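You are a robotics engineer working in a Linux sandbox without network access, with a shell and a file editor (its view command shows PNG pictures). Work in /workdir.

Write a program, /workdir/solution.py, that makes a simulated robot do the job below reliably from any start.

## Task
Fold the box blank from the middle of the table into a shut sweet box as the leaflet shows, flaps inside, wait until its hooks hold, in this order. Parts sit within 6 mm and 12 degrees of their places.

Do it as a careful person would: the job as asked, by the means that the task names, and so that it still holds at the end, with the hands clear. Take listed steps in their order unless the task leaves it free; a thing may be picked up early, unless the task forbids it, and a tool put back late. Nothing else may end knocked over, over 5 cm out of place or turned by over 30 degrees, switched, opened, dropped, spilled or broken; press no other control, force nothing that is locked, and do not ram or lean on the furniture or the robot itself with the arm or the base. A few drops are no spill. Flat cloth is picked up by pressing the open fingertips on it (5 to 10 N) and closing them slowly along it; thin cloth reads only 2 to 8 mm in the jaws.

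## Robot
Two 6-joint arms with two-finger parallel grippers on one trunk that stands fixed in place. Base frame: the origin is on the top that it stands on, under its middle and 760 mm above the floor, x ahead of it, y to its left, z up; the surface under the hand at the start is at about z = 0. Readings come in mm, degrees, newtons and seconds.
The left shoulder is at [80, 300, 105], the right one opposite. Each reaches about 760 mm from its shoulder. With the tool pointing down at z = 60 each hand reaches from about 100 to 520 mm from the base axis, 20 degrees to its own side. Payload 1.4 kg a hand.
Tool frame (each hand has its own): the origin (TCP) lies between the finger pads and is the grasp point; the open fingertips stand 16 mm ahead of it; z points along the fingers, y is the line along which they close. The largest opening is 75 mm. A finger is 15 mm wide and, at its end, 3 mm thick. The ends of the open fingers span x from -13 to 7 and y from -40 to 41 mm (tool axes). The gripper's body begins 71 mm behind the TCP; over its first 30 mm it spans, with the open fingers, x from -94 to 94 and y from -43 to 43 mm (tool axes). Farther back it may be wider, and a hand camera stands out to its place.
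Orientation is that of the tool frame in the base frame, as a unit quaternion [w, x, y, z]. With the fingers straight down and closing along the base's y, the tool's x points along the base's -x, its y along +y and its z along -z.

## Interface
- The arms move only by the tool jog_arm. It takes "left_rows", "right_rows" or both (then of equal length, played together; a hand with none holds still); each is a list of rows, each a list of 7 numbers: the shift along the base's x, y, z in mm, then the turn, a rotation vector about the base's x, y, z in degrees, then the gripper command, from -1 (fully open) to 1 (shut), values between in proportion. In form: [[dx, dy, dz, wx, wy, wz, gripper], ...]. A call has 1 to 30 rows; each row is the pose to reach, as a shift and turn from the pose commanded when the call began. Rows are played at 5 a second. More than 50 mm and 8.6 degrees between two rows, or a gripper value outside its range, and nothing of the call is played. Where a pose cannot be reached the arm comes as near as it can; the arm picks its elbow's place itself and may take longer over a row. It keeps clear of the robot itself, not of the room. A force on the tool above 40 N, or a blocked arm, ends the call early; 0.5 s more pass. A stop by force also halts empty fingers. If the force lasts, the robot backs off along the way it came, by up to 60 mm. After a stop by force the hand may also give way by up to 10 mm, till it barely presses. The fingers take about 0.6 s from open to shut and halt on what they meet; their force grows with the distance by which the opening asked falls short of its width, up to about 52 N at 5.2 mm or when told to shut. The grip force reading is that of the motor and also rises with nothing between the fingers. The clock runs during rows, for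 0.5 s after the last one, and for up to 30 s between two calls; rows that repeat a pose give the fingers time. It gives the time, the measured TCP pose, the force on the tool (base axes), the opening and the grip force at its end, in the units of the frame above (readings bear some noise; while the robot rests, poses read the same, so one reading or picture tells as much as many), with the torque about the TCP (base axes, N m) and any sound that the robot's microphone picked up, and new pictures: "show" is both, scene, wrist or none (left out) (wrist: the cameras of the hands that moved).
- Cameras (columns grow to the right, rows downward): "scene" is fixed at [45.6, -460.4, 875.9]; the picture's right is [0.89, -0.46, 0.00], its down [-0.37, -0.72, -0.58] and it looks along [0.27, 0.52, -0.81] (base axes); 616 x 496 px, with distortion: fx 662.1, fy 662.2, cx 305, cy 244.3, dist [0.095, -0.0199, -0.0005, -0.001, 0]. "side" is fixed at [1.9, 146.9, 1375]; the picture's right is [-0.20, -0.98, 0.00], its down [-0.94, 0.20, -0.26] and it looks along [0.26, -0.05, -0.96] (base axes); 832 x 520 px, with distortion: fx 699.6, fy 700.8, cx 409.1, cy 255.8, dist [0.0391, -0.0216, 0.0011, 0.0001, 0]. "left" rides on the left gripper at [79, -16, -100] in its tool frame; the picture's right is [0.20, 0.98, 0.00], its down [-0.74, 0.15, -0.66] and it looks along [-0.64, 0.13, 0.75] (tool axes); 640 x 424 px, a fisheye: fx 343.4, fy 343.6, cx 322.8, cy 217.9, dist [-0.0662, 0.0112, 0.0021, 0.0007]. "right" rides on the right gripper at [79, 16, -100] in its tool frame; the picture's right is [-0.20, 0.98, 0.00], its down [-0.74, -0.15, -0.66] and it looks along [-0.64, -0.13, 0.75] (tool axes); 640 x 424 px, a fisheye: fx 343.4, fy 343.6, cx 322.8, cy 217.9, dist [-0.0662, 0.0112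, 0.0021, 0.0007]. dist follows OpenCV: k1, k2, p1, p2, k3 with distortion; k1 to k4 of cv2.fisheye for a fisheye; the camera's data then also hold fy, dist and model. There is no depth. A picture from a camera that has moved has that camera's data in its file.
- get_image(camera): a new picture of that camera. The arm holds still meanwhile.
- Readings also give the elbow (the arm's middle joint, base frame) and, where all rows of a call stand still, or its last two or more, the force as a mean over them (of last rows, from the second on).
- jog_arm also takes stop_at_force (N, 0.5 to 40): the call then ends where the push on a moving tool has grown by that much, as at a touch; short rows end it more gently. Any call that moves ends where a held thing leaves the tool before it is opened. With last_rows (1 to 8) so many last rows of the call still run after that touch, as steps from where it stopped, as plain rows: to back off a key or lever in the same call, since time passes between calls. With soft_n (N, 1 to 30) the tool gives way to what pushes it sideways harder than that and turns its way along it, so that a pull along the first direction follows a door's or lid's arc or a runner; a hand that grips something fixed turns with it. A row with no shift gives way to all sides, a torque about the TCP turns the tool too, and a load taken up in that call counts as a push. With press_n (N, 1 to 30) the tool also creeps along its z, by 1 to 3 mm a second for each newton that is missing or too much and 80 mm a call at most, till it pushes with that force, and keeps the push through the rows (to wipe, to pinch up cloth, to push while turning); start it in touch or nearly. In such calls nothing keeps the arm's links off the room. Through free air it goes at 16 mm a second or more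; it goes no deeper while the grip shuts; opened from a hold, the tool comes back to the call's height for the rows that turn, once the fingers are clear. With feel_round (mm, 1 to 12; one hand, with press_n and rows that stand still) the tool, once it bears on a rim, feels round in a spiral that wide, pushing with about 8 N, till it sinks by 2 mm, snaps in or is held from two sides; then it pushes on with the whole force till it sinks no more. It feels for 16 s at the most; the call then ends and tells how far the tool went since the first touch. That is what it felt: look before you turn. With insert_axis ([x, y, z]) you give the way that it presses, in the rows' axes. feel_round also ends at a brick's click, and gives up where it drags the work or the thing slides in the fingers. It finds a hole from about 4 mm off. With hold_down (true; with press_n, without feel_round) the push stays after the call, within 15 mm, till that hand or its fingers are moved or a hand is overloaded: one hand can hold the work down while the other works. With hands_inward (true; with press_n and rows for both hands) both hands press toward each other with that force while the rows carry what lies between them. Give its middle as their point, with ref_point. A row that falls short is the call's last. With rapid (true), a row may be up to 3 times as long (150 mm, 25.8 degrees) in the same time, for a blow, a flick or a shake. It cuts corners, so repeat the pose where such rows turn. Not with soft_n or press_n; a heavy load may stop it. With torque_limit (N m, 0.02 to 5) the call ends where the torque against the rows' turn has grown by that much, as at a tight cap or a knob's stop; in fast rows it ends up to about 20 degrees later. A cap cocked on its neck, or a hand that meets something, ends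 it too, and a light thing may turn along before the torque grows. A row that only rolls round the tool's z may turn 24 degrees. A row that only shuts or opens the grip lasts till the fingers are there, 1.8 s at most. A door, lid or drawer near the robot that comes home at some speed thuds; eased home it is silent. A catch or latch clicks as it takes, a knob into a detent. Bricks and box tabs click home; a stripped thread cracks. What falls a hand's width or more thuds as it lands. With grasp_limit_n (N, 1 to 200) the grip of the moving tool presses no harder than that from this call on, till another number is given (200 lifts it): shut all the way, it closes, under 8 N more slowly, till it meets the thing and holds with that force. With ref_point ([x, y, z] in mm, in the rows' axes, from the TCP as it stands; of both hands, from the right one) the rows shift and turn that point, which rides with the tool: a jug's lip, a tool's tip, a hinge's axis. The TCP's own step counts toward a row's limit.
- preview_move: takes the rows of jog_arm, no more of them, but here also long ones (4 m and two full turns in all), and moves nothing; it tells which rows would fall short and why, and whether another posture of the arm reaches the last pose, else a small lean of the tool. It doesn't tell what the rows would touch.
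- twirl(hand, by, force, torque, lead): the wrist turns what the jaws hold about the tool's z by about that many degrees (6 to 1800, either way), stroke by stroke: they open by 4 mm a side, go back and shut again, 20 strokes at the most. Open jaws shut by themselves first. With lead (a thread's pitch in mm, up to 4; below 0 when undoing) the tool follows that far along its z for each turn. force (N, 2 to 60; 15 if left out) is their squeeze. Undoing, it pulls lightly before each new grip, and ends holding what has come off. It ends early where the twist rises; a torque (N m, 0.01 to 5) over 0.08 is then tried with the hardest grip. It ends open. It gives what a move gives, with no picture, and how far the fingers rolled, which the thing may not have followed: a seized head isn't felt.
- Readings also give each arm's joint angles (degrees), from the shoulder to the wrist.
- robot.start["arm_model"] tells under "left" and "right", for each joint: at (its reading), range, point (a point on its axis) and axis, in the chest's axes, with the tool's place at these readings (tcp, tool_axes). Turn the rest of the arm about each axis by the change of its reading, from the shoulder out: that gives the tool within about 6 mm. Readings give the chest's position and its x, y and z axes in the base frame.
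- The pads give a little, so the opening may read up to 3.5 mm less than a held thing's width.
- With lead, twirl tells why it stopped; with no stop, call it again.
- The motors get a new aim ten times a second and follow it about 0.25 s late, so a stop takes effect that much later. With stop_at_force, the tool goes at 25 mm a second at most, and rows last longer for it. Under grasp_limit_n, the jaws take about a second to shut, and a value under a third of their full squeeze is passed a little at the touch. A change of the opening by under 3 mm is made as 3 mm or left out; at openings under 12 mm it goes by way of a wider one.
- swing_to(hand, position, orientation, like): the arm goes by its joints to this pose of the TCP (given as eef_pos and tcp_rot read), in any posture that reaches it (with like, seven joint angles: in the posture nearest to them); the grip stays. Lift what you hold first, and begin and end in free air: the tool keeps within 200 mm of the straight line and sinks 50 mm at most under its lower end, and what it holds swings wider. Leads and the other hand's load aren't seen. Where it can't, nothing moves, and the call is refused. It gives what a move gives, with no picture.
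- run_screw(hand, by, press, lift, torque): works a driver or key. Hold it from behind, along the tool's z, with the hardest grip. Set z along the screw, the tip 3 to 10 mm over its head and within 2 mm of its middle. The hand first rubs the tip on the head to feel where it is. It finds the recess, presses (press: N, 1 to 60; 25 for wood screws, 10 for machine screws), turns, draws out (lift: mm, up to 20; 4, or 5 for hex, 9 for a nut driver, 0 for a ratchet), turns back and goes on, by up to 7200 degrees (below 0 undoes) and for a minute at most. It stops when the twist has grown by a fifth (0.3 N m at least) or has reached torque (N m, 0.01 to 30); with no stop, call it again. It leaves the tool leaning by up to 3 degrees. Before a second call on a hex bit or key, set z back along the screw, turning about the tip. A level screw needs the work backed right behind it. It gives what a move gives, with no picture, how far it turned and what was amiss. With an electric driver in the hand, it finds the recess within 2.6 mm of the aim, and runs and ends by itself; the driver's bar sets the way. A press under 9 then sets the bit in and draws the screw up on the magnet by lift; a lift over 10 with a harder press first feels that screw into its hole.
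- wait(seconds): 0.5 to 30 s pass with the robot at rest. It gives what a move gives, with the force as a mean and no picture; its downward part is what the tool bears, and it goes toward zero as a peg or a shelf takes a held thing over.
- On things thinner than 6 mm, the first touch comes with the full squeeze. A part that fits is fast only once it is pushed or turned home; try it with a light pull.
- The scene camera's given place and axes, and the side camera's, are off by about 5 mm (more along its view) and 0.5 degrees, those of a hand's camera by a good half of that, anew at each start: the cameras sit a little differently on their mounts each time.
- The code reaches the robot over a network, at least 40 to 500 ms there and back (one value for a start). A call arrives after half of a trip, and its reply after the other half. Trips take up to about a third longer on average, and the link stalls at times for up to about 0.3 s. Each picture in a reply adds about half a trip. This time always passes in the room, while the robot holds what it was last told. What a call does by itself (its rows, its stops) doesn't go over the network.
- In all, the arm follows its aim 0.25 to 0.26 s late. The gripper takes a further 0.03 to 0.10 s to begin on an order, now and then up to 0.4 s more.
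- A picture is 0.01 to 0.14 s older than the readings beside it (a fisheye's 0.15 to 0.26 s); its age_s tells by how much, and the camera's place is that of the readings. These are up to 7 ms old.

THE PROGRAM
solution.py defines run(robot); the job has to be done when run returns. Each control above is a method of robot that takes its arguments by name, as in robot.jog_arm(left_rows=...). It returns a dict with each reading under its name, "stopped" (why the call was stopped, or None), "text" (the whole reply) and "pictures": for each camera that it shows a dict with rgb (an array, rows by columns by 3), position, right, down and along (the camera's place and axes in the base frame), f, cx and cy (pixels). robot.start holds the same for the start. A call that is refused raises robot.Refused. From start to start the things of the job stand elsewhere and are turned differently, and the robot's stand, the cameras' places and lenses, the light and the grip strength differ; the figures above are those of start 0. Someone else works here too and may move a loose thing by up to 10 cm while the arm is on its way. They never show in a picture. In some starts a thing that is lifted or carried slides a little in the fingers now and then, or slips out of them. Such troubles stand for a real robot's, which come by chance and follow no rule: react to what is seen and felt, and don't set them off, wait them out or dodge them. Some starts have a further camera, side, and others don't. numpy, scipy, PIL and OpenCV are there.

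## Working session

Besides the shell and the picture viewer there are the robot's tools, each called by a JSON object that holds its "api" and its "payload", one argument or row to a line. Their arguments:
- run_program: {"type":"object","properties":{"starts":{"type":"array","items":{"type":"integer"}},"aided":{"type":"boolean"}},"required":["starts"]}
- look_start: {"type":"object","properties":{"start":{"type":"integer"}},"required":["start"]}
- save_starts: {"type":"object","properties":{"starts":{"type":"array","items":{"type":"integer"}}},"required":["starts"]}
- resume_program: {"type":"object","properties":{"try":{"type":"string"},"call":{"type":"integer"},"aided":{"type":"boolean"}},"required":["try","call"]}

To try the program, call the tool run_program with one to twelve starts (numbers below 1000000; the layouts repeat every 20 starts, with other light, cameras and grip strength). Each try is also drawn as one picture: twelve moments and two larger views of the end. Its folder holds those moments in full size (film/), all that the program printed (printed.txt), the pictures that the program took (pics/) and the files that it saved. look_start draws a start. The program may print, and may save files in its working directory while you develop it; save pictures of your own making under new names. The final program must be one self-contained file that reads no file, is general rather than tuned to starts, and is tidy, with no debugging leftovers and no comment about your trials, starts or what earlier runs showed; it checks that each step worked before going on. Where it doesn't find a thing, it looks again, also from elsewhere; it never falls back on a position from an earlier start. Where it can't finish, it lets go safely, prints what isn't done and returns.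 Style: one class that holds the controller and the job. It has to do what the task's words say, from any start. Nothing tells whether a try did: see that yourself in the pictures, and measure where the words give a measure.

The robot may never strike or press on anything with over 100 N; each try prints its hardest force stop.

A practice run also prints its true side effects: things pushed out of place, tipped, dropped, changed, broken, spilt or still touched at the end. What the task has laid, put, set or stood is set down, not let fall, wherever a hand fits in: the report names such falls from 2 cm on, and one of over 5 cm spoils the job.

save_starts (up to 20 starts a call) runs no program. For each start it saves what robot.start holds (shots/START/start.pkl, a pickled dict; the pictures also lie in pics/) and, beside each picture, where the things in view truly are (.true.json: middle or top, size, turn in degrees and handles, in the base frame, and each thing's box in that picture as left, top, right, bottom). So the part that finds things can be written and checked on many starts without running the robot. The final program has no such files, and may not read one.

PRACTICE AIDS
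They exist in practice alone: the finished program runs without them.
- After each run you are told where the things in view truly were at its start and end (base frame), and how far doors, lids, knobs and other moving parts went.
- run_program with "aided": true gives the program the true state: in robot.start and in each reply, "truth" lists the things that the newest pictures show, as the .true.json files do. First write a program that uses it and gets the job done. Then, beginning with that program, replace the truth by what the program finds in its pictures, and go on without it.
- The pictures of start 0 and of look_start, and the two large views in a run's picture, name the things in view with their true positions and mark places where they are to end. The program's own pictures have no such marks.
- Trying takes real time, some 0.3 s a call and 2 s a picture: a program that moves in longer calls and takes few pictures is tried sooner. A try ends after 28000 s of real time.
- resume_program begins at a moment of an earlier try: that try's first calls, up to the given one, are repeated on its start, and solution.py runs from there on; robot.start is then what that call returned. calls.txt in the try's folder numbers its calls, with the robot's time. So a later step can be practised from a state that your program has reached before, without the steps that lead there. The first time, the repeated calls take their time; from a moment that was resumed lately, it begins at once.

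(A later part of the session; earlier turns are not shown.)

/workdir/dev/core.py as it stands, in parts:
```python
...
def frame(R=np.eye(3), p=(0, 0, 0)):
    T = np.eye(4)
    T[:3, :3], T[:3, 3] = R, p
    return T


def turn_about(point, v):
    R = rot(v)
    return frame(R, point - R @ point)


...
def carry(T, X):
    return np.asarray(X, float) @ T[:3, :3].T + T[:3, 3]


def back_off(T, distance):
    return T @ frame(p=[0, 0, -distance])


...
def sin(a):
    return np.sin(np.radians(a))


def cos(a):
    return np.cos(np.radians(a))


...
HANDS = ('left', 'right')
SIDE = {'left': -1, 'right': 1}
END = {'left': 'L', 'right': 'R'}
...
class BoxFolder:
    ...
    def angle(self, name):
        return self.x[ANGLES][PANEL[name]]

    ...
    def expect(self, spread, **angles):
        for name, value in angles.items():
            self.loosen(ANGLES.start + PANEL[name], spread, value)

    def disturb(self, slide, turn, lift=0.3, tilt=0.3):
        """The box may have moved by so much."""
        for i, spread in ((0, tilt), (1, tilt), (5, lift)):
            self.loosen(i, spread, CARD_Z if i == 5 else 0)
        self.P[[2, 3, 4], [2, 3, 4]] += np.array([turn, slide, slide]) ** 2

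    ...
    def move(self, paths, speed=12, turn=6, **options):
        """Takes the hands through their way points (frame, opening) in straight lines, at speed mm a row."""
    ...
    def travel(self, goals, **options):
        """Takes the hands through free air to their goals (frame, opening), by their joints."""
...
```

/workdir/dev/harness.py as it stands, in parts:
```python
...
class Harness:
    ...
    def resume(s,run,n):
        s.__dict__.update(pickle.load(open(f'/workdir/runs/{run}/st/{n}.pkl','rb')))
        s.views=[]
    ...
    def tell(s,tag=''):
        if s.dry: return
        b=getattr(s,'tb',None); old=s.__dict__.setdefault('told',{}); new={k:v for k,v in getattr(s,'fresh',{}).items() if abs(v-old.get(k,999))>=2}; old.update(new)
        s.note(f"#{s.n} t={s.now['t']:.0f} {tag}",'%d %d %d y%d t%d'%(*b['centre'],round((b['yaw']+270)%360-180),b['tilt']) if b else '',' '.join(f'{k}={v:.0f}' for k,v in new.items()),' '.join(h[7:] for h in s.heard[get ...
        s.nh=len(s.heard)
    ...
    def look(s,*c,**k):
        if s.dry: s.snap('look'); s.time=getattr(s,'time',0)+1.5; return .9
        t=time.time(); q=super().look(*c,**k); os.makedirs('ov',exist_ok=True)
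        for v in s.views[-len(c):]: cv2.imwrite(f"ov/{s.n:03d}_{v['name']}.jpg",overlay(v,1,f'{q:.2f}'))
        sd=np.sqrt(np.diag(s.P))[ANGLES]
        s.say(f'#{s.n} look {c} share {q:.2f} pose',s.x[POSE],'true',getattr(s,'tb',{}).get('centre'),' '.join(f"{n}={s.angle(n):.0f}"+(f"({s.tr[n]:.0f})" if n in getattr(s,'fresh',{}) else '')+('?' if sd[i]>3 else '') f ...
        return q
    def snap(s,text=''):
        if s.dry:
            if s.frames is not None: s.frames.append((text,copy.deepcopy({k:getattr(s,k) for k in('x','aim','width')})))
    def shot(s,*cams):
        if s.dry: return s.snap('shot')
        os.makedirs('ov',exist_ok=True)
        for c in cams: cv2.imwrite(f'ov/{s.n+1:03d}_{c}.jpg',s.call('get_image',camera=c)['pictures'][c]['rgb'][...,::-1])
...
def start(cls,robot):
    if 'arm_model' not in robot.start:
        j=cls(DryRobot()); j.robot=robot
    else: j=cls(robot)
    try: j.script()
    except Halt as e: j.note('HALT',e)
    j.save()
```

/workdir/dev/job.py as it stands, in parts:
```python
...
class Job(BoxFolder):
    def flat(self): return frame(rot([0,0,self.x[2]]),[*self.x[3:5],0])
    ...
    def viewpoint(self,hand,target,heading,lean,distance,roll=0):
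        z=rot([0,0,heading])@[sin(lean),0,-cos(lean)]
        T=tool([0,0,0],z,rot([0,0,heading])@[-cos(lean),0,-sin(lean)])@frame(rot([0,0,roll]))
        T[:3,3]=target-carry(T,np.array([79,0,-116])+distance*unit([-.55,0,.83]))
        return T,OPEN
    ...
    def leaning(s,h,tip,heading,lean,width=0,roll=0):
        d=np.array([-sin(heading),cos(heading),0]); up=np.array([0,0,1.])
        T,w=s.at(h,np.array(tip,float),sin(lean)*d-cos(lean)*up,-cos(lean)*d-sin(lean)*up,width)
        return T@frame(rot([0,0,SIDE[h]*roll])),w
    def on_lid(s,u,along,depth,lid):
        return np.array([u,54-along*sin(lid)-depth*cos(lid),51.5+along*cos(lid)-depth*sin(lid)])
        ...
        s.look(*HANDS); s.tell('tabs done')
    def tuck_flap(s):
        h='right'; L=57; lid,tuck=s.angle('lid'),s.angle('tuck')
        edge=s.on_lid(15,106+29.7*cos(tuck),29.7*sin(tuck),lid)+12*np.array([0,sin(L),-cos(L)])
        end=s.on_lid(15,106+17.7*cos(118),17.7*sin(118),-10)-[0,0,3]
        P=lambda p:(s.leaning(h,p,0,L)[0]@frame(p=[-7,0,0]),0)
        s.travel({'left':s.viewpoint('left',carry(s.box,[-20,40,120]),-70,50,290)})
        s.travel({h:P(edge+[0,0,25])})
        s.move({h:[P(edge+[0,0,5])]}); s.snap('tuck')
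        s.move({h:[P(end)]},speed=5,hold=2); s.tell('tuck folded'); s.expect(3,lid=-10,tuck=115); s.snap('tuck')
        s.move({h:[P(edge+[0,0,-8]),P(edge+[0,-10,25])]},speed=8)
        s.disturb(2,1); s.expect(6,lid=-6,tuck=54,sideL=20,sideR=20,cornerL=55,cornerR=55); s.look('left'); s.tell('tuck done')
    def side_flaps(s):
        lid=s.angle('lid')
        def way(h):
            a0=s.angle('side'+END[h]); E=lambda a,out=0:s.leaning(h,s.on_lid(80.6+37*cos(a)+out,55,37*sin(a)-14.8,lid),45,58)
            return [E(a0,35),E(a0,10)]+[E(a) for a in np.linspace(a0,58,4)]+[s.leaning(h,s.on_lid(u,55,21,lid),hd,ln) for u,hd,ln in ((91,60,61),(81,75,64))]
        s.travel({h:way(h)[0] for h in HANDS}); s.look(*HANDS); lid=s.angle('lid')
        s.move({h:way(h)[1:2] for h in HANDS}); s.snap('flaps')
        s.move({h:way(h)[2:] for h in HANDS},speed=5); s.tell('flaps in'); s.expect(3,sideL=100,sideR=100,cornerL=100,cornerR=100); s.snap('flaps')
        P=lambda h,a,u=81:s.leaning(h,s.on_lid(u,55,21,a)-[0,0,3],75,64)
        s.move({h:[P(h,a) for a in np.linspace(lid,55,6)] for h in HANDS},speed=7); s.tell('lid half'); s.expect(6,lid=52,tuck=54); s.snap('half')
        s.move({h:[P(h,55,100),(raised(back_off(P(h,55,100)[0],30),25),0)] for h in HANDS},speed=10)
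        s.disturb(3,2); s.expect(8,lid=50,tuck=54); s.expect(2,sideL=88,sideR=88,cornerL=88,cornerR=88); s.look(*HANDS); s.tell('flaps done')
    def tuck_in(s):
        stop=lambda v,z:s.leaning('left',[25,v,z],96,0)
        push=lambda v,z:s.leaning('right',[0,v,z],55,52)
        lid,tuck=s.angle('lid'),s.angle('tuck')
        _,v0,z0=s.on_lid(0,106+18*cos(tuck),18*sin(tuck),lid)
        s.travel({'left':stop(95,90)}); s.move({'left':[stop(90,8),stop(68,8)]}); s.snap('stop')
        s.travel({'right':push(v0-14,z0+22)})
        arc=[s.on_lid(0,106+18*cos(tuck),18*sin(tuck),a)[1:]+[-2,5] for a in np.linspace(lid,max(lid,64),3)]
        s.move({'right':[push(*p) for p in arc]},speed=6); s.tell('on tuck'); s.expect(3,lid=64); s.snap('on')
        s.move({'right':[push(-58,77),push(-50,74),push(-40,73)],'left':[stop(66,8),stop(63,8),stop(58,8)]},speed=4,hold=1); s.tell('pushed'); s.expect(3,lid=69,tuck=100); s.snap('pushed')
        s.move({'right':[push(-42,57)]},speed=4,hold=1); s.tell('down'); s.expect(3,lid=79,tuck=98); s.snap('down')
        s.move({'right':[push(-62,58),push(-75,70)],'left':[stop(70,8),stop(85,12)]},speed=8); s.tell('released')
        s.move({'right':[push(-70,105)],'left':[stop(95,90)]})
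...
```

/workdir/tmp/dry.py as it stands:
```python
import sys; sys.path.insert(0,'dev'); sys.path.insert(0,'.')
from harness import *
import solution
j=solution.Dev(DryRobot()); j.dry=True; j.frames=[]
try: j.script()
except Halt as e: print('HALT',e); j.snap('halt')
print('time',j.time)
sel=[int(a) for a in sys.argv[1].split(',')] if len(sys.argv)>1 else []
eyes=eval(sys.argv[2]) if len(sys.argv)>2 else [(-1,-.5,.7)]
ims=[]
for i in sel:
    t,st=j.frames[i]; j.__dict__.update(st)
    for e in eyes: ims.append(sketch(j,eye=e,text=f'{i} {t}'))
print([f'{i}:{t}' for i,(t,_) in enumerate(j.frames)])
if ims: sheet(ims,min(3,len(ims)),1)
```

```bash
cd /workdir; cut -c1-330 runs/028_start0/full.txt | sed -n 1,60p; ls runs/028_start0/film runs/028_start0/ov
```

```text
#134 t=255.8 take:36 | l at [-113.3   14.   214.1] err [ 0.2  0.3 -0.4] [-0.  -0.2 -0.3] F [-1.3 -0.9 -1.8] w 74.6 | r at [121.1  26.8 219.9] err [-0.8 -0.8  0. ] [0.1 0.3 0.1] F [-1.5  1.2  1.5] w 74.6
      T: [276.0, -1.0, 1.0] cornerL=40 cornerR=15 sideL=27 sideR=25 tuck=27 lid=-6 endL=90 bhookL=89 fhookL=89 endR=90 bhookR=89 fhookR=89 back=90 front=90
#137 look ('left', 'right') share 0.73 pose [ -0.1   0.1 -85.9 272.5   1.6   1.2] true [276.0, -1.0, 1.0] front=90(90) back=90(90) lid=-6(-6) tuck=27(27) endR=91(90) fhookR=91(89) bhookR=88(89) sideR=25(25) cornerR=17(15) endL=89(90) fhookL=91(89) bhookL=89(89) sideL=29(27) cornerL=42(40) 2.8s
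#138 t=259.9 take:38 | l at [-104.1   42.8  163.6] err [-0.1 -0.3  0.2] [ 0.1 -0.3  0.2] F [ 0.6 -1.1  2.2] w 29.9 | r at [111.8  51.3 166.8] err [ 1.5 -1.   0.2] [-0.2 -0.2 -0. ] F [-2.3  0.5  1.7] w 29.9
      T: [276.0, -1.0, 1.0] cornerL=40 cornerR=15 sideL=27 sideR=25 tuck=27 lid=-6 bhookL=89 endL=90 bhookR=89 endR=90 fhookL=89 fhookR=89 back=90 front=90
#139 t=261.9 take:39 | l at [-104.1   42.8  163.6] err [-0.1 -0.3  0.2] [ 0.1 -0.3  0.2] F [ 0.5 -0.1  0.5] w 0.3 | r at [111.5  51.7 166.2] err [ 1.2 -0.7 -0.4] [-0.1 -0.1 -0.1] F [-1.6  0.   0. ] w 0.3
      T: [277.0, -1.0, 1.0] cornerL=43 cornerR=16 sideL=27 sideR=25 tuck=27 lid=-5 bhookL=89 endL=90 bhookR=89 endR=90 fhookL=89 fhookR=89 back=90 front=90
== #139 t=262 tabs taken 277 -1 1 y-87 t0  
    > heard: thud
#140 t=265.4 swing:44 | l at [-74.   37.4 161.5] err [ 0.4 -0.2  0.3] [-0.2  0.  -0.3] F [-3.  -1.  -0.2] w 0.3 | r at [ 88.8  35.3 160.3] err [ 0.8 -0.1  0.3] [ 0.  -0.2  0.3] F [ 0.6 -0.5 -0.1] w 0.3
      T: [279.0, -2.0, 1.0] cornerL=115 cornerR=85 sideR=25 sideL=27 tuck=26 lid=-5 endR=90 bhookR=89 bhookL=89 endL=90 fhookR=89 fhookL=89 back=90 front=90
== #140 t=265 tab folded 279 -2 1 y-87 t0 cornerL=115 cornerR=85 
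    > heard: thud, thud
#141 t=267.4 swing:44 | l at [-87.2  34.9 160.9] err [ 0.2 -0.6  0.5] [0.1 0.  0.2] F [3.5 0.9 2. ] w 0.3 | r at [ 75.   38.4 161.1] err [-0.1  0.9  0.2] [0.3 0.1 0.2] F [-1.4  1.9  1.1] w 0.3
      T: [280.0, -3.0, 1.0] cornerL=84 cornerR=116 sideL=26 tuck=26 sideR=24 lid=-5 bhookL=88 endL=90 bhookR=89 endR=90 fhookL=89 fhookR=89 back=90 front=90
== #141 t=267 tabs folded 280 -3 1 y-86 t0 cornerL=84 cornerR=116 
    > heard: thud
#142 t=270.2 swing:44 | l at [-97.4  38.8 162.3] err [-0.3  0.6  0.8] [ 0.2 -0.2  0.2] F [5.1 0.5 3.1] w 0.3 | r at [ 98.5  38.6 160.6] err [ 0.7  0.4 -0.4] [ 0.1 -0.  -0.2] F [ 1.1 -1.6 -0.4] w 0.3
      T: [279.0, -1.0, 1.0] cornerL=62 cornerR=62 sideL=26 sideR=24 tuck=26 lid=-4 bhookL=88 bhookR=89 endL=90 endR=90 fhookL=89 fhookR=89 back=90 front=90
#143 t=272.9 let_go:55 | l at [-101.8   14.8  208.6] err [-0.4  0.6 -0.8] [ 0.2 -0.2 -0.2] F [-2.4 -0.2 -2. ] w 74.9 | r at [101.9  13.7 208.3] err [-0.4 -0.6 -0.6] [ 0.   0.2 -0. ] F [ 1.3 -1.  -2.3] w 74.9
      T: [279.0, -1.0, 1.0] cornerL=58 cornerR=59 sideL=26 tuck=26 sideR=24 lid=-4 endL=90 endR=90 bhookL=88 bhookR=89 fhookL=89 fhookR=89 back=90 front=90
#146 look ('left', 'right') share 0.60 pose [ -0.1   0.  -85.8 273.7   2.    1.2] true [279.0, -1.0, 1.0] front=90(90) back=90(90) lid=-5(-4) tuck=27(26) endR=91(90) fhookR=91(89) bhookR=88(89) sideR=25(24) cornerR=58(59) endL=89(90) fhookL=91(89) bhookL=89(88) sideL=29(26) cornerL=59(58) 2.8s
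== #146 t=274 tabs done 279 -1 1 y-87 t0 cornerL=58 cornerR=59 
#147 t=277.9 tuck_flap:171 | l at [-163.3   -0.9  138.6] err [-0.4 -0.4 -0.2] [-0.3  0.3  0.1] F [-0.5  2.   2.3] w 74.9
      T: [279.0, -1.0, 1.0] cornerR=59 cornerL=58 sideL=26 sideR=24 tuck=26 endL=90 fhookL=89 bhookL=88 lid=-4 endR=90 bhookR=89 fhookR=89 front=90 back=90
#148 t=281.0 tuck_flap:172 | r at [ 16.6  66.8 208.4] err [1.2 0.4 0.5] [ 0.2 -0.3 -0.3] F [ 2.4 -0.5 -0.1] w 0.0
      T: [279.0, -1.0, 1.0] tuck=26 cornerL=58 cornerR=59 sideL=26 lid=-4 sideR=24 endL=90 fhookL=89 bhookL=88 back=90 bhookR=89 endR=90 front=90 fhookR=89
#149 t=282.3 tuck_flap:173 | r at [ 16.6  66.3 187.9] err [ 1.2 -0.1  0. ] [ 0.1 -0.4 -0.2] F [-3.5  2.7  2.6] w 0.0
      T: [279.0, -1.0, 1.0] tuck=26 cornerR=59 cornerL=58 lid=-4 sideL=26 sideR=24 endL=90 fhookL=89 bhookL=88 back=90 bhookR=89 endR=90 front=90 fhookR=89
#150 t=285.1 tuck_flap:174 | r at [ 15.1  65.6 161.3] err [-0.2  6.3  9.2] [ 2.4  0.8 -1.3] F [-1.1  0.8  5.6] w 0.0
      T: [279.0, -1.0, 1.0] tuck=65 lid=-4 cornerR=59 cornerL=58 sideL=26 sideR=24 back=90 endL=90 fhookL=89 bhookL=88 bhookR=89 endR=90 front=90 fhookR=89
== #150 t=285 tuck folded 279 -1 1 y-87 t1 tuck=65 
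#151 t=287.5 tuck_flap:175 | r at [ 14.8  56.  208. ] err [-0.6 -0.3  0.2] [ 0.  0. -0.] F [ 2.4 -1.1 -2.1] w 0.0
      T: [279.0, -1.0, 1.0] tuck=39 cornerL=58 cornerR=59 sideL=26 lid=-1 sideR=24 endL=90 fhookL=89 bhookL=88 back=90 bhookR=89 endR=90 front=90 fhookR=89
#153 look ('left',) share 0.44 pose [  0.1  -0.1 -85.9 273.5   0.5   1.2] true [279.0, -1.0, 1.0] front=90(90) back=90(90) lid=-3(-1) tuck=51(39) endR=91(90) fhookR=91(89) bhookR=88(89) sideR=20(24) cornerR=55(59)? endL=89(90) fhookL=91(89) bhookL=89(88) sideL=20(26)? cornerL=53(58) 1.9s
== #153 t=289 tuck done 279 -1 1 y-87 t0 tuck=39 lid=-1 
#154 t=292.7 side_flaps:182 | l at [-150.8   59.6  105. ] err [-0.2  0.3  0.3] [ 0.2 -0.1 -0.1] F [ 0.2  0.9 -0.9] w 0.0 | r at [150.8  59.3 106. ] err [0.8 0.4 0.6] [ 0.2  0.  -0.3] F [ 1.  -2.  -0.9] w 0.0
      T: [279.0, -1.0, 1.0] sideL=26 sideR=24 cornerL=58 cornerR=59 bhookL=88 bhookR=89 endL=90 endR=90 fhookL=89 fhookR=89 lid=-1 tuck=39 back=90 front=90
#157 look ('left', 'right') share 0.58 pose [ -0.   -0.1 -85.7 273.8   1.4   1.2] true [279.0, -1.0, 1.0] front=90(90) back=90(90) lid=-2(-1) tuck=48(39) endR=91(90) fhookR=91(89) bhookR=88(89) sideR=25(24) cornerR=56(59) endL=89(90) fhookL=91(89) bhookL=89(88) sideL=29(26) cornerL=55(58) 3.3s
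#158 t=297.0 side_flaps:183 | l at [-123.5   52.5  104.5] err [-0.5 -0.8 -0.8] [ 0.1  0.1 -0.2] F [-1.9 -1.7 -2.5] w 0.0 | r at [124.   54.7 105.2] err [-0.2 -0.7  0.2] [0.1 0.2 0.1] F [ 0.2 -0.9  0. ] w 0.0
      T: [279.0, -1.0, 1.0] sideL=26 sideR=24 cornerR=59 cornerL=58 bhookL=88 bhookR=89 endL=90 endR=90 fhookL=89 fhookR=89 lid=-1 tuck=39 back=90 front=90
    > heard: thud, thud, thud, thud
#159 t=301.0 side_flaps:184 | l at [-81.4  35.7 106. ] err [-0.5  0.5  0.1] [ 0.2 -0.2  0.3] F [ 0.1 -4.9 -2.7] w 0.0 | r at [ 81.4  35.9 105.3] err [ 0.4  0.6 -0.5] [ 0.2 -0.1 -0.4] F [ 0.  -2.5 -0.8] w 0.0
      T: [253.0, -13.0, 1.0] sideL=53 sideR=39 cornerL=58 cornerR=60 lid=-1 bhookL=88 tuck=36 endL=90 bhookR=89 back=90 endR=90 fhookL=89 fhookR=89 front=90
== #159 t=301 flaps in 253 -13 1 y-99 t0 sideL=53 sideR=39 tuck=36 
#160 t=304.0 side_flaps:186 | l at [-81.2  -2.8  61.9] err [-0.2  0.1  0.3] [ 0.3  0.1 -0. ] F [-0.7 -0.1  3.5] w 0.0 | r at [81.3 -2.8 62.8] err [0.3 0.2 1.2] [ 0.3  0.1 -0.2] F [1.5 0.4 1.3] w 0.0
      T: [232.0, -19.0, 1.0] sideL=64 sideR=39 endL=90 bhookR=89 bhookL=88 fhookL=89 lid=11 endR=90 back=90 cornerL=64 cornerR=59 fhookR=89 tuck=35 front=90
== #160 t=304 lid half 232 -19 1 y-101 t0 sideL=64 lid=11 cornerL=64 
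#161 t=306.2 side_flaps:187 | l at [-126.3   -9.1   99.5] err [-0.3  0.7 -0.3] [0.1 0.  0.1] F [ 1.4  0.4 -2.5] w 0.0 | r at [126.9 -10.7  98. ] err [ 0.8 -0.9 -1.7] [-0.3  0.  -0.2] F [-1.5  0.2 -1.6] w 0.0
      T: [231.0, -19.0, 1.0] sideR=39 sideL=45 cornerR=59 cornerL=58 bhookR=89 endR=90 endL=90 fhookL=89 bhookL=88 lid=11 fhookR=89 tuck=35 back=90 front=90
#164 look ('left', 'right') share 0.02 pose [  0.   -0.  -86.2 272.7   0.7   1.2] true [231.0, -19.0, 1.0] front=90(90) back=90(90) lid=49(11) tuck=54(35) endR=91(90) fhookR=91(89) bhookR=88(89) sideR=88(39) cornerR=88(59) endL=89(90) fhookL=91(89) bhookL=89(88) sideL=88(45) cornerL=88(58) 2.6s
== #164 t=308 flaps done 231 -19 1 y-101 t0 sideL=45 cornerL=58 
#165 t=311.4 tuck_in:194 | l at [-25.4  94.8  89.1] err [-0.4 -0.2  0.3] [ 0.2 -0.3  0.2] F [-1.7 -1.6 -2.3] w 0.0
      T: [231.0, -19.0, 1.0] sideR=39 cornerR=59 bhookR=89 sideL=45 endR=90 lid=11 bhookL=88 back=90 fhookR=89 cornerL=58 tuck=35 endL=90 front=90 fhookL=89
#166 t=314.0 tuck_in:194 | l at [-25.6  68.2   5.7] err [-0.6  0.2 -1.1] [-0.1 -0.1  0. ] F [4.6 4.3 0.6] w 0.0
      T: [231.0, -19.0, 1.0] sideR=39 bhookL=88 cornerR=59 back=90 bhookR=89 endL=90 endR=90 sideL=45 lid=11 fhookR=89 tuck=35 fhookL=89 cornerL=58 front=90
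#167 t=316.5 tuck_in:195 | r at [  0.5 -58.4 138.5] err [ 0.5 -0.6  1. ] [0.3 0.2 0.1] F [0.4 0.1 1.8] w 0.0
      T: [233.0, -13.0, 1.0] tuck=40 lid=39 bhookL=88 back=90 cornerR=59 endL=90 cornerL=58 sideL=45 sideR=39 front=90 fhookL=89 endR=90 fhookR=89 bhookR=89
#168 t=319.3 tuck_in:197 | r at [ -0.5 -58.9  95.3] err [-0.4  0.3  1.9] [0.4 0.4 0.1] F [-1.4  2.5  1.7] w 0.0
      T: [233.0, -13.0, 1.0] tuck=39 lid=61 bhookL=88 back=90 front=90 cornerR=59 sideR=34 endL=90 cornerL=58 endR=90 sideL=35 fhookR=89 fhookL=89 bhookR=88
runs/028_start0/film:
00_187s.png
01_197s.png
02_208s.png
03_233s.png
04_246s.png
05_250s.png
06_265s.png
07_281s.png
08_297s.png
09_331s.png
10_336s.png
11_336s.png

runs/028_start0/ov:
137_left.jpg
137_right.jpg
146_left.jpg
146_right.jpg
153_left.jpg
157_left.jpg
157_right.jpg
164_left.jpg
164_right.jpg
176_scene.jpg
```

View /workdir/runs/028_start0/film.png

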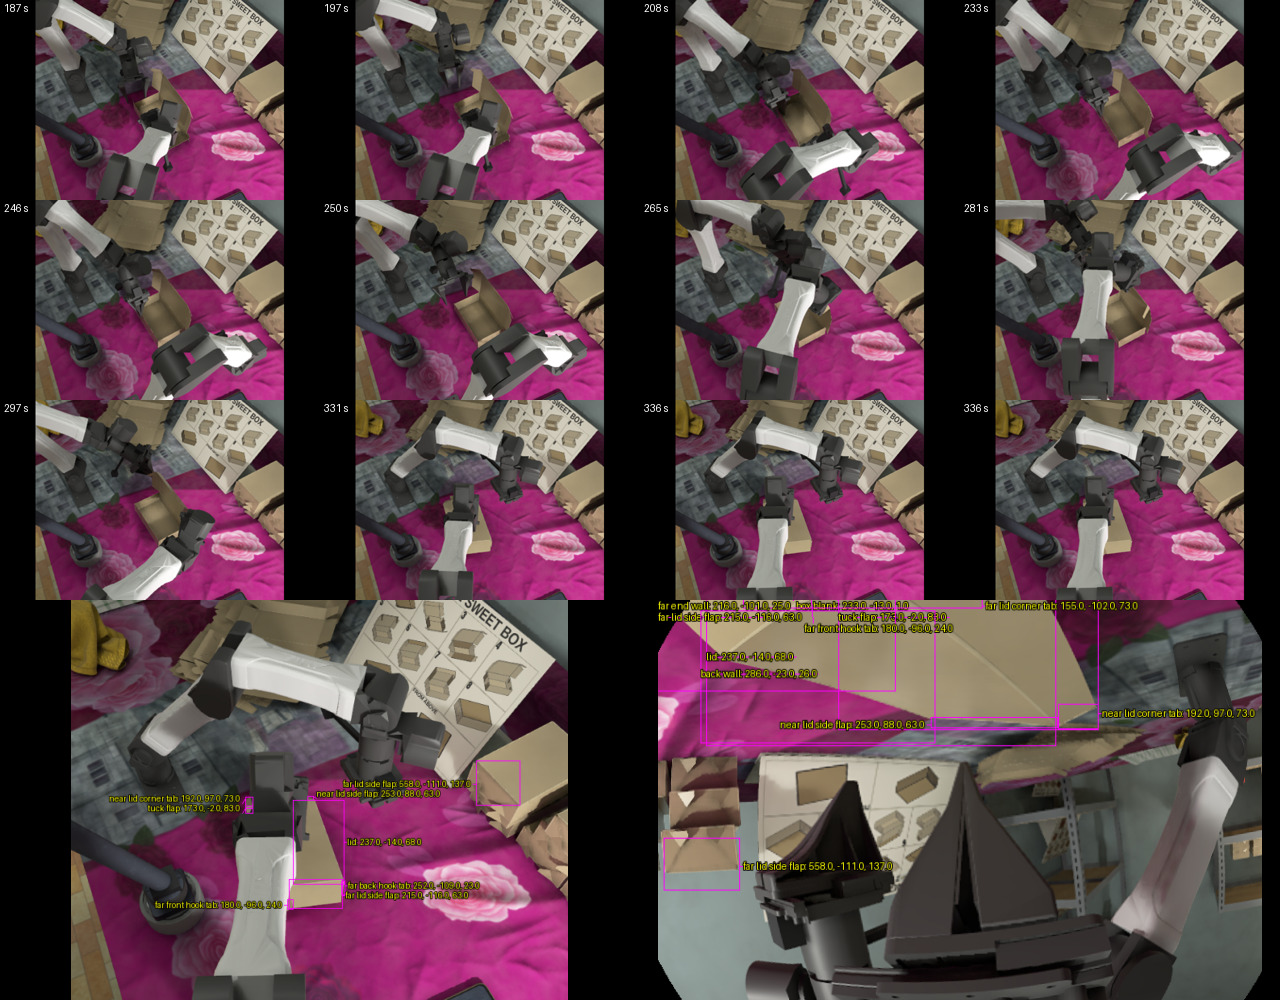

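```bash
cd /workdir; python - <<'E'
s=open('dev/job.py').read()
a=s.index("    def tuck_flap(s):"); b=s.index("    def tuck_in(s):")
s=s[:a]+'''    def tuck_flap(s):
        h='right'; L,H=72,40; lid,tuck=s.angle('lid'),s.angle('tuck')
        def P(t,up=0):
            f=np.clip((t-tuck)/(115-tuck),0,1); l=lid+f*(-9-lid)
            edge=s.on_lid(25,106+29.7*cos(t),29.7*sin(t),l)
            T=s.leaning(h,edge+[0,0,up],H,L)[0]@frame(p=[-7,0,11])
            if t+l>68: T=s.leaning(h,s.on_lid(17,106+21.5*cos(t),21.5*sin(t),l)+[0,0,up],H,L)[0]@frame(p=[-7,0,0])
            return T,0
        s.travel({'left':s.viewpoint('left',carry(s.box,[-20,40,120]),-70,50,290)})
        s.travel({h:P(tuck,25)})
        s.move({h:[P(tuck,6)]}); s.snap('tuck')
        s.move({h:[P(t) for t in np.linspace(tuck,75,4)]},speed=4); s.tell('tuck half')
        s.move({h:[P(t,-2) for t in (90,105,120)]},speed=4,hold=1); s.tell('tuck folded'); s.expect(3,lid=-10,tuck=115); s.snap('tuck')
        s.move({h:[P(100),P(80),P(60,5),P(55,25)]},speed=8)
        s.disturb(2,1); s.expect(8,lid=-6,tuck=54,sideL=24,sideR=24,cornerL=55,cornerR=55); s.look('left'); s.tell('tuck done')
    def front_finger(s,h,tip,heading,lean,width):
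        return s.leaning(h,tip,heading,lean)[0]@frame(p=[0,-SIDE[h]*width/2,0]),width
    def side_flaps(s):
        lid=s.angle('lid'); W=28
        def way(h):
            a0=s.angle('side'+END[h]); B=lambda u,a,d,hd,ln=60:s.front_finger(h,s.on_lid(u,a,d,lid),hd,ln,W)
            E=lambda a,out=0:B(90+37*cos(a)+out,45,37*sin(a)-14,10)
            return [E(a0,30),E(a0,8)]+[E(a) for a in np.linspace(a0,85,5)]+[B(85,48,22,20),B(84,58,22,55),B(83,70,22,92,62)]
        s.travel({h:way(h)[0] for h in HANDS}); s.look(*HANDS); lid=s.angle('lid')
        s.move({h:way(h)[1:2] for h in HANDS}); s.snap('flaps')
        s.move({h:way(h)[2:-2] for h in HANDS},speed=4); s.tell('flaps in'); s.expect(3,sideL=97,sideR=97,cornerL=100,cornerR=100); s.snap('flaps')
        s.move({h:way(h)[-2:] for h in HANDS},speed=4); s.tell('forked'); s.snap('forked')
        hinge=carry(s.flat(),[0,54,51.5]); P=lambda h,a,out=0:(turn_about(hinge,s.flat()[:3,0]*(a-lid))@back_off(way(h)[-1][0],out),W)
        s.move({h:[P(h,a) for a in np.linspace(lid,30,4)] for h in HANDS},speed=6); s.tell('lid 30')
        s.move({h:[P(h,a) for a in (45,58)] for h in HANDS},speed=6); s.tell('lid half')
        last={h:[P(h,58,15),P(h,58,55)] for h in HANDS}; s.expect(6,lid=54,tuck=54); s.snap('half')
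        s.move(last,speed=10)
        s.disturb(3,2); s.expect(8,lid=50,tuck=54); s.expect(2,sideL=88,sideR=88,cornerL=88,cornerR=88); s.look(*HANDS); s.tell('flaps done')
'''+s[b:]
open('dev/job.py','w').write(s)
E
cat > solution.py <<'E'
import sys; sys.path.insert(0,'/workdir/dev')
from harness import *
from job import *
class Dev(Harness,Job):
    def script(s):
        s.resume('028_start0',146)
        s.tuck_flap(); s.side_flaps(); s.shot('scene')
def run(robot): start(Dev,robot)
E
python tmp/dry.py
```

```text
  tuck_flap:174 l rows 9 margin 20 
  tuck_flap:175 r rows 15 margin 24 
  tuck_flap:176 r rows 2 margin 42 r.f/tuck=5
  tuck_flap:177 r rows 8 margin 36 r.f/tuck=-1 r.rack/cornerR=9 r.f/lid=11
  tuck_flap:178 r rows 6 margin 33 r.rack/cornerR=5 r.f/tuck=5 r.f/lid=8
  tuck_flap:179 r rows 8 margin 33 r.f/tuck=2
  side_flaps:189 lr rows 22 margin 24 
  side_flaps:190 lr rows 2 margin 25 l.f/sideL=7 r.f/sideR=8
  side_flaps:191 lr rows 18 margin 27 l.f/cornerL=-2 r.f/cornerR=-2 r.f/sideR=-1 l.f/sideL=-1 l.rack/cornerL=3 r.rack/cornerR=11
  side_flaps:192 lr rows 13 margin 25 l.f/sideL=-0 r.f/sideR=-0 l.f/lid=4 r.f/cornerR=4 l.f/cornerL=4 r.f/lid=5 l.f/tuck=6 r.f/tuck=7
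  side_flaps:194 lr rows 10 margin 19 l.f/sideL=-1 r.f/sideR=-1 l.f/lid=1 r.f/lid=1 r.f/cornerR=5 l.f/cornerL=5 l.f/tuck=6 r.f/tuck=7
HALT the left hand cannot reach [260.  84.  87.]
time 34.6
['0:tuck', '1:tuck', '2:look', '3:look', '4:flaps', '5:flaps', '6:forked', '7:halt']
```

```bash
cd /workdir; python - <<'E'
s=open('dev/job.py').read()
s=s.replace("B(84,58,22,55),B(83,70,22,92,62)]","B(84,58,22,55),B(81,72,23,92,62)]")
s=s.replace("""        hinge=carry(s.flat(),[0,54,51.5]); P=lambda h,a,out=0:(turn_about(hinge,s.flat()[:3,0]*(a-lid))@back_off(way(h)[-1][0],out),W)
""","""        def P(h,a,out=0):
            follow=0.45*(a-lid); T=s.leaning(h,s.on_lid(81,72+a/5,23,a),92,62)[0]; w=(W-a/11)/cos(a-follow)
            T=turn_about(T[:3,3],s.flat()[:3,0]*follow)@T@frame(p=[0,-SIDE[h]*w/2,-out])
            return T,w
""")
open('dev/job.py','w').write(s)
E
python tmp/dry.py 1,5,6,7 "[(-1,-.5,.7),(0,-1,.05)]" | tail -8
```

```text
  side_flaps:190 lr rows 2 margin 25 l.f/sideL=7 r.f/sideR=8
  side_flaps:191 lr rows 18 margin 27 l.f/cornerL=-2 r.f/cornerR=-2 r.f/sideR=-1 l.f/sideL=-1 l.rack/cornerL=3 r.rack/cornerR=11
  side_flaps:192 lr rows 13 margin 25 r.f/sideR=-1 l.f/sideL=-0 l.f/lid=3 r.f/cornerR=3 l.f/cornerL=3 r.f/lid=4 l.f/tuck=4 r.f/tuck=5
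  side_flaps:197 lr rows 10 margin 25 r.f/sideR=-1 l.f/sideL=-1 l.f/lid=1 r.f/lid=2 r.f/cornerR=3 l.f/cornerL=3 l.f/tuck=4 r.f/tuck=5
  side_flaps:198 lr rows 8 margin 14 l.cam/PILE=-11 l.stalk/PILE=1 l.f/sideL=3 r.f/sideR=3 l.f/cornerL=11 r.f/cornerR=11
  side_flaps:200 lr rows 7 margin 14 l.cam/PILE=-9 r.f/sideR=-0 l.f/sideL=-0 l.f/lid=0 r.f/lid=2 l.stalk/PILE=4 r.f/cornerR=5 l.f/cornerL=5 l.f/tuck=10
time 40.699999999999996
['0:tuck', '1:tuck', '2:look', '3:look', '4:flaps', '5:flaps', '6:forked', '7:half', '8:look', '9:shot']
```

View /workdir/tmp/m.png

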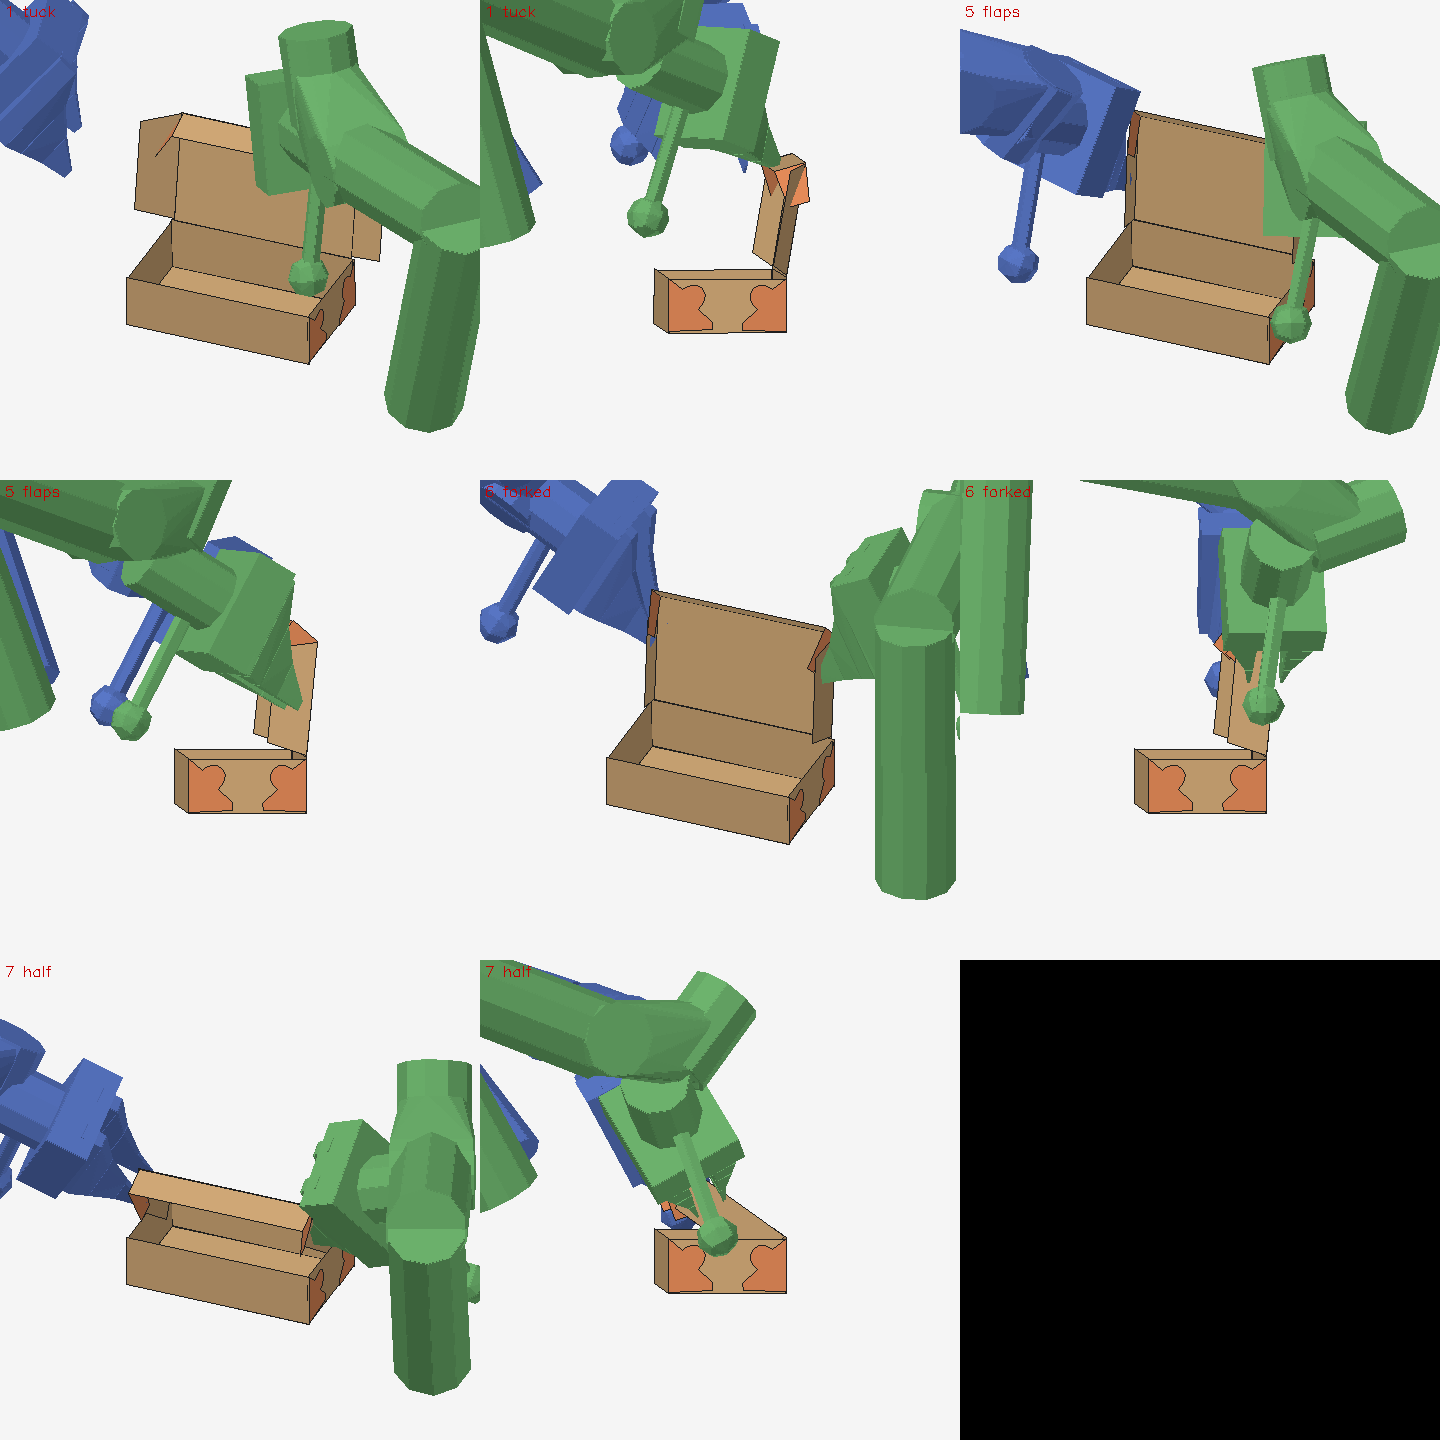

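{"api": "resume_program", "payload": {
  "try": "runs/028_start0",
  "call": 146,
  "aided": true
}}

```text
start 0: the program ran to its end; ended at 319 s after 22 calls; force stops 0; side effects: none; picture: runs/029_start0/film.png
truly, at the start (base frame, mm): box blank middle [290.0, -10.0, 1.0], turned -81.0 degrees; far front hook tab middle [426.0, 342.0, 26.0], turned to 20.0 degrees (shut 90.0, open 0.0); far lid corner tab middle [359.0, 224.0, 14.0], turned to 16.0 degrees (shut 90.0, open 0.0); far front hook tab middle [355.0, 400.0, 12.0], turned to -0.0 degrees (shut 90.0, open 0.0); far end wall middle [478.0, 396.0, 25.0], turned to 22.0 degrees (shut 90.0, open 0.0); front wall middle [342.0, 408.0, 20.0], turned to 13.0 degrees (shut 90.0, open 0.0); near lid corner tab middle [343.0, 399.0, 3.0], turned to 0.0 degrees (shut 90.0, open 0.0); near lid corner tab middle [334.0, 395.0, 2.0], turned to 0.0 degrees (shut 90.0, open 0.0); near lid corner tab middle [337.0, 410.0, 4.0], turned to 0.0 degrees (shut 90.0, open 0.0); mobile phone middle [311.0, -378.0, 5.0], turned -93.0 degrees; far lid side flap middle [367.0, 161.0, 11.0], turned to 33.9 degrees (shut 90.0, open 0.0); near lid corner tab middle [300.0, 392.0, 1.0], turned to 0.0 degrees (shut 90.0, open 0.0); tuck flap middle [256.0, 210.0, 9.0], turned to 34.0 degrees (shut 90.0, open 0.0); box blank middle [392.0, 468.0, 16.0], turned -130.0 degrees; near lid side flap middle [603.0, -261.0, 139.0], turned to 88.7 degrees (shut 90.0, open 0.0); front wall middle [322.0, 462.0, 14.0], turned to -0.0 degrees (shut 90.0, open 0.0)
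truly, at the end (base frame, mm): box blank middle [228.0, 8.0, 1.0], turned -154.0 degrees; near lid side flap middle [209.0, 109.0, 99.0], turned to 48.0 degrees (shut 90.0, open 0.0); near lid corner tab middle [189.0, 95.0, 150.0], turned to 58.4 degrees (shut 90.0, open 0.0); far lid corner tab middle [272.0, -76.0, 149.0], turned to 60.6 degrees (shut 90.0, open 0.0); far lid side flap middle [293.0, -68.0, 98.0], turned to 55.9 degrees (shut 90.0, open 0.0); near back hook tab middle [221.0, 105.0, 23.0], turned to 88.5 degrees (shut 90.0, open 0.0); far front hook tab middle [234.0, -90.0, 24.0], turned to 88.9 degrees (shut 90.0, open 0.0); near end wall middle [189.0, 88.0, 25.0], turned to 89.7 degrees (shut 90.0, open 0.0); far end wall middle [267.0, -72.0, 25.0], turned to 89.7 degrees (shut 90.0, open 0.0); lid middle [264.0, 25.0, 102.0], turned to 15.3 degrees (shut 90.0, open 0.0); far back hook tab middle [300.0, -58.0, 23.0], turned to 88.7 degrees (shut 90.0, open 0.0); tuck flap middle [240.0, 14.0, 162.0], turned to 38.9 degrees (shut 90.0, open 0.0); near front hook tab middle [155.0, 73.0, 24.0], turned to 88.7 degrees (shut 90.0, open 0.0); back wall middle [276.0, 31.0, 26.0], turned to 90.0 degrees (shut 90.0, open 0.0); front wall middle [179.0, -16.0, 26.0], turned to 89.5 degrees (shut 90.0, open 0.0); mobile phone middle [311.0, -378.0, 5.0], turned -93.0 degrees
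truly, parts that move: far front hook tab turns from 90 (shut) to 0 (open) degrees: 20 at the start, 20 to 20 on the way, 20 at the end; far lid corner tab turns from 90 (shut) to 0 (open) degrees: 16 at the start, 15.2 to 115.8 on the way, 60.6 at the end; far front hook tab turns from 90 (shut) to 0 (open) degrees: -0 at the start, -0 to -0 on the way, -0 at the end; far end wall turns from 90 (shut) to 0 (open) degrees: 22 at the start, 22 to 89.7 on the way, 89.7 at the end; front wall turns from 90 (shut) to 0 (open) degrees: 13 at the start, 13 to 13 on the way, 13 at the end; near lid corner tab turns from 90 (shut) to 0 (open) degrees: 0 at the start, 0 to 0 on the way, 0 at the end; near lid corner tab turns from 90 (shut) to 0 (open) degrees: 0 at the start, 0 to 0 on the way, 0 at the end; near lid corner tab turns from 90 (shut) to 0 (open) degrees: 0 at the start, 0 to 0 on the way, 0 at the end
#150 t=285 tuck half 279 -1 3 y-87 t3 tuck=71 
#151 t=287 tuck folded 279 -1 1 y-87 t0 tuck=75 lid=-1 
#154 t=291 tuck done 279 -1 1 y-87 t0 tuck=42 lid=3 
#160 t=306 flaps in 285 -2 4 y-88 t0 sideR=104 sideL=94 cornerR=104 cornerL=98 
#161 t=309 forked 271 -1 1 y-68 t0 cornerR=62 sideR=60 sideL=48 cornerL=58 tuck=39 
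#162 t=312 lid 30 243 4 1 y-67 t0 lid=9 
#163 t=314 lid half 232 7 1 y-65 t0 sideR=66 cornerR=67 lid=31 
#167 t=318 flaps done 228 8 1 y-64 t0 cornerR=61 sideR=56 lid=15
```

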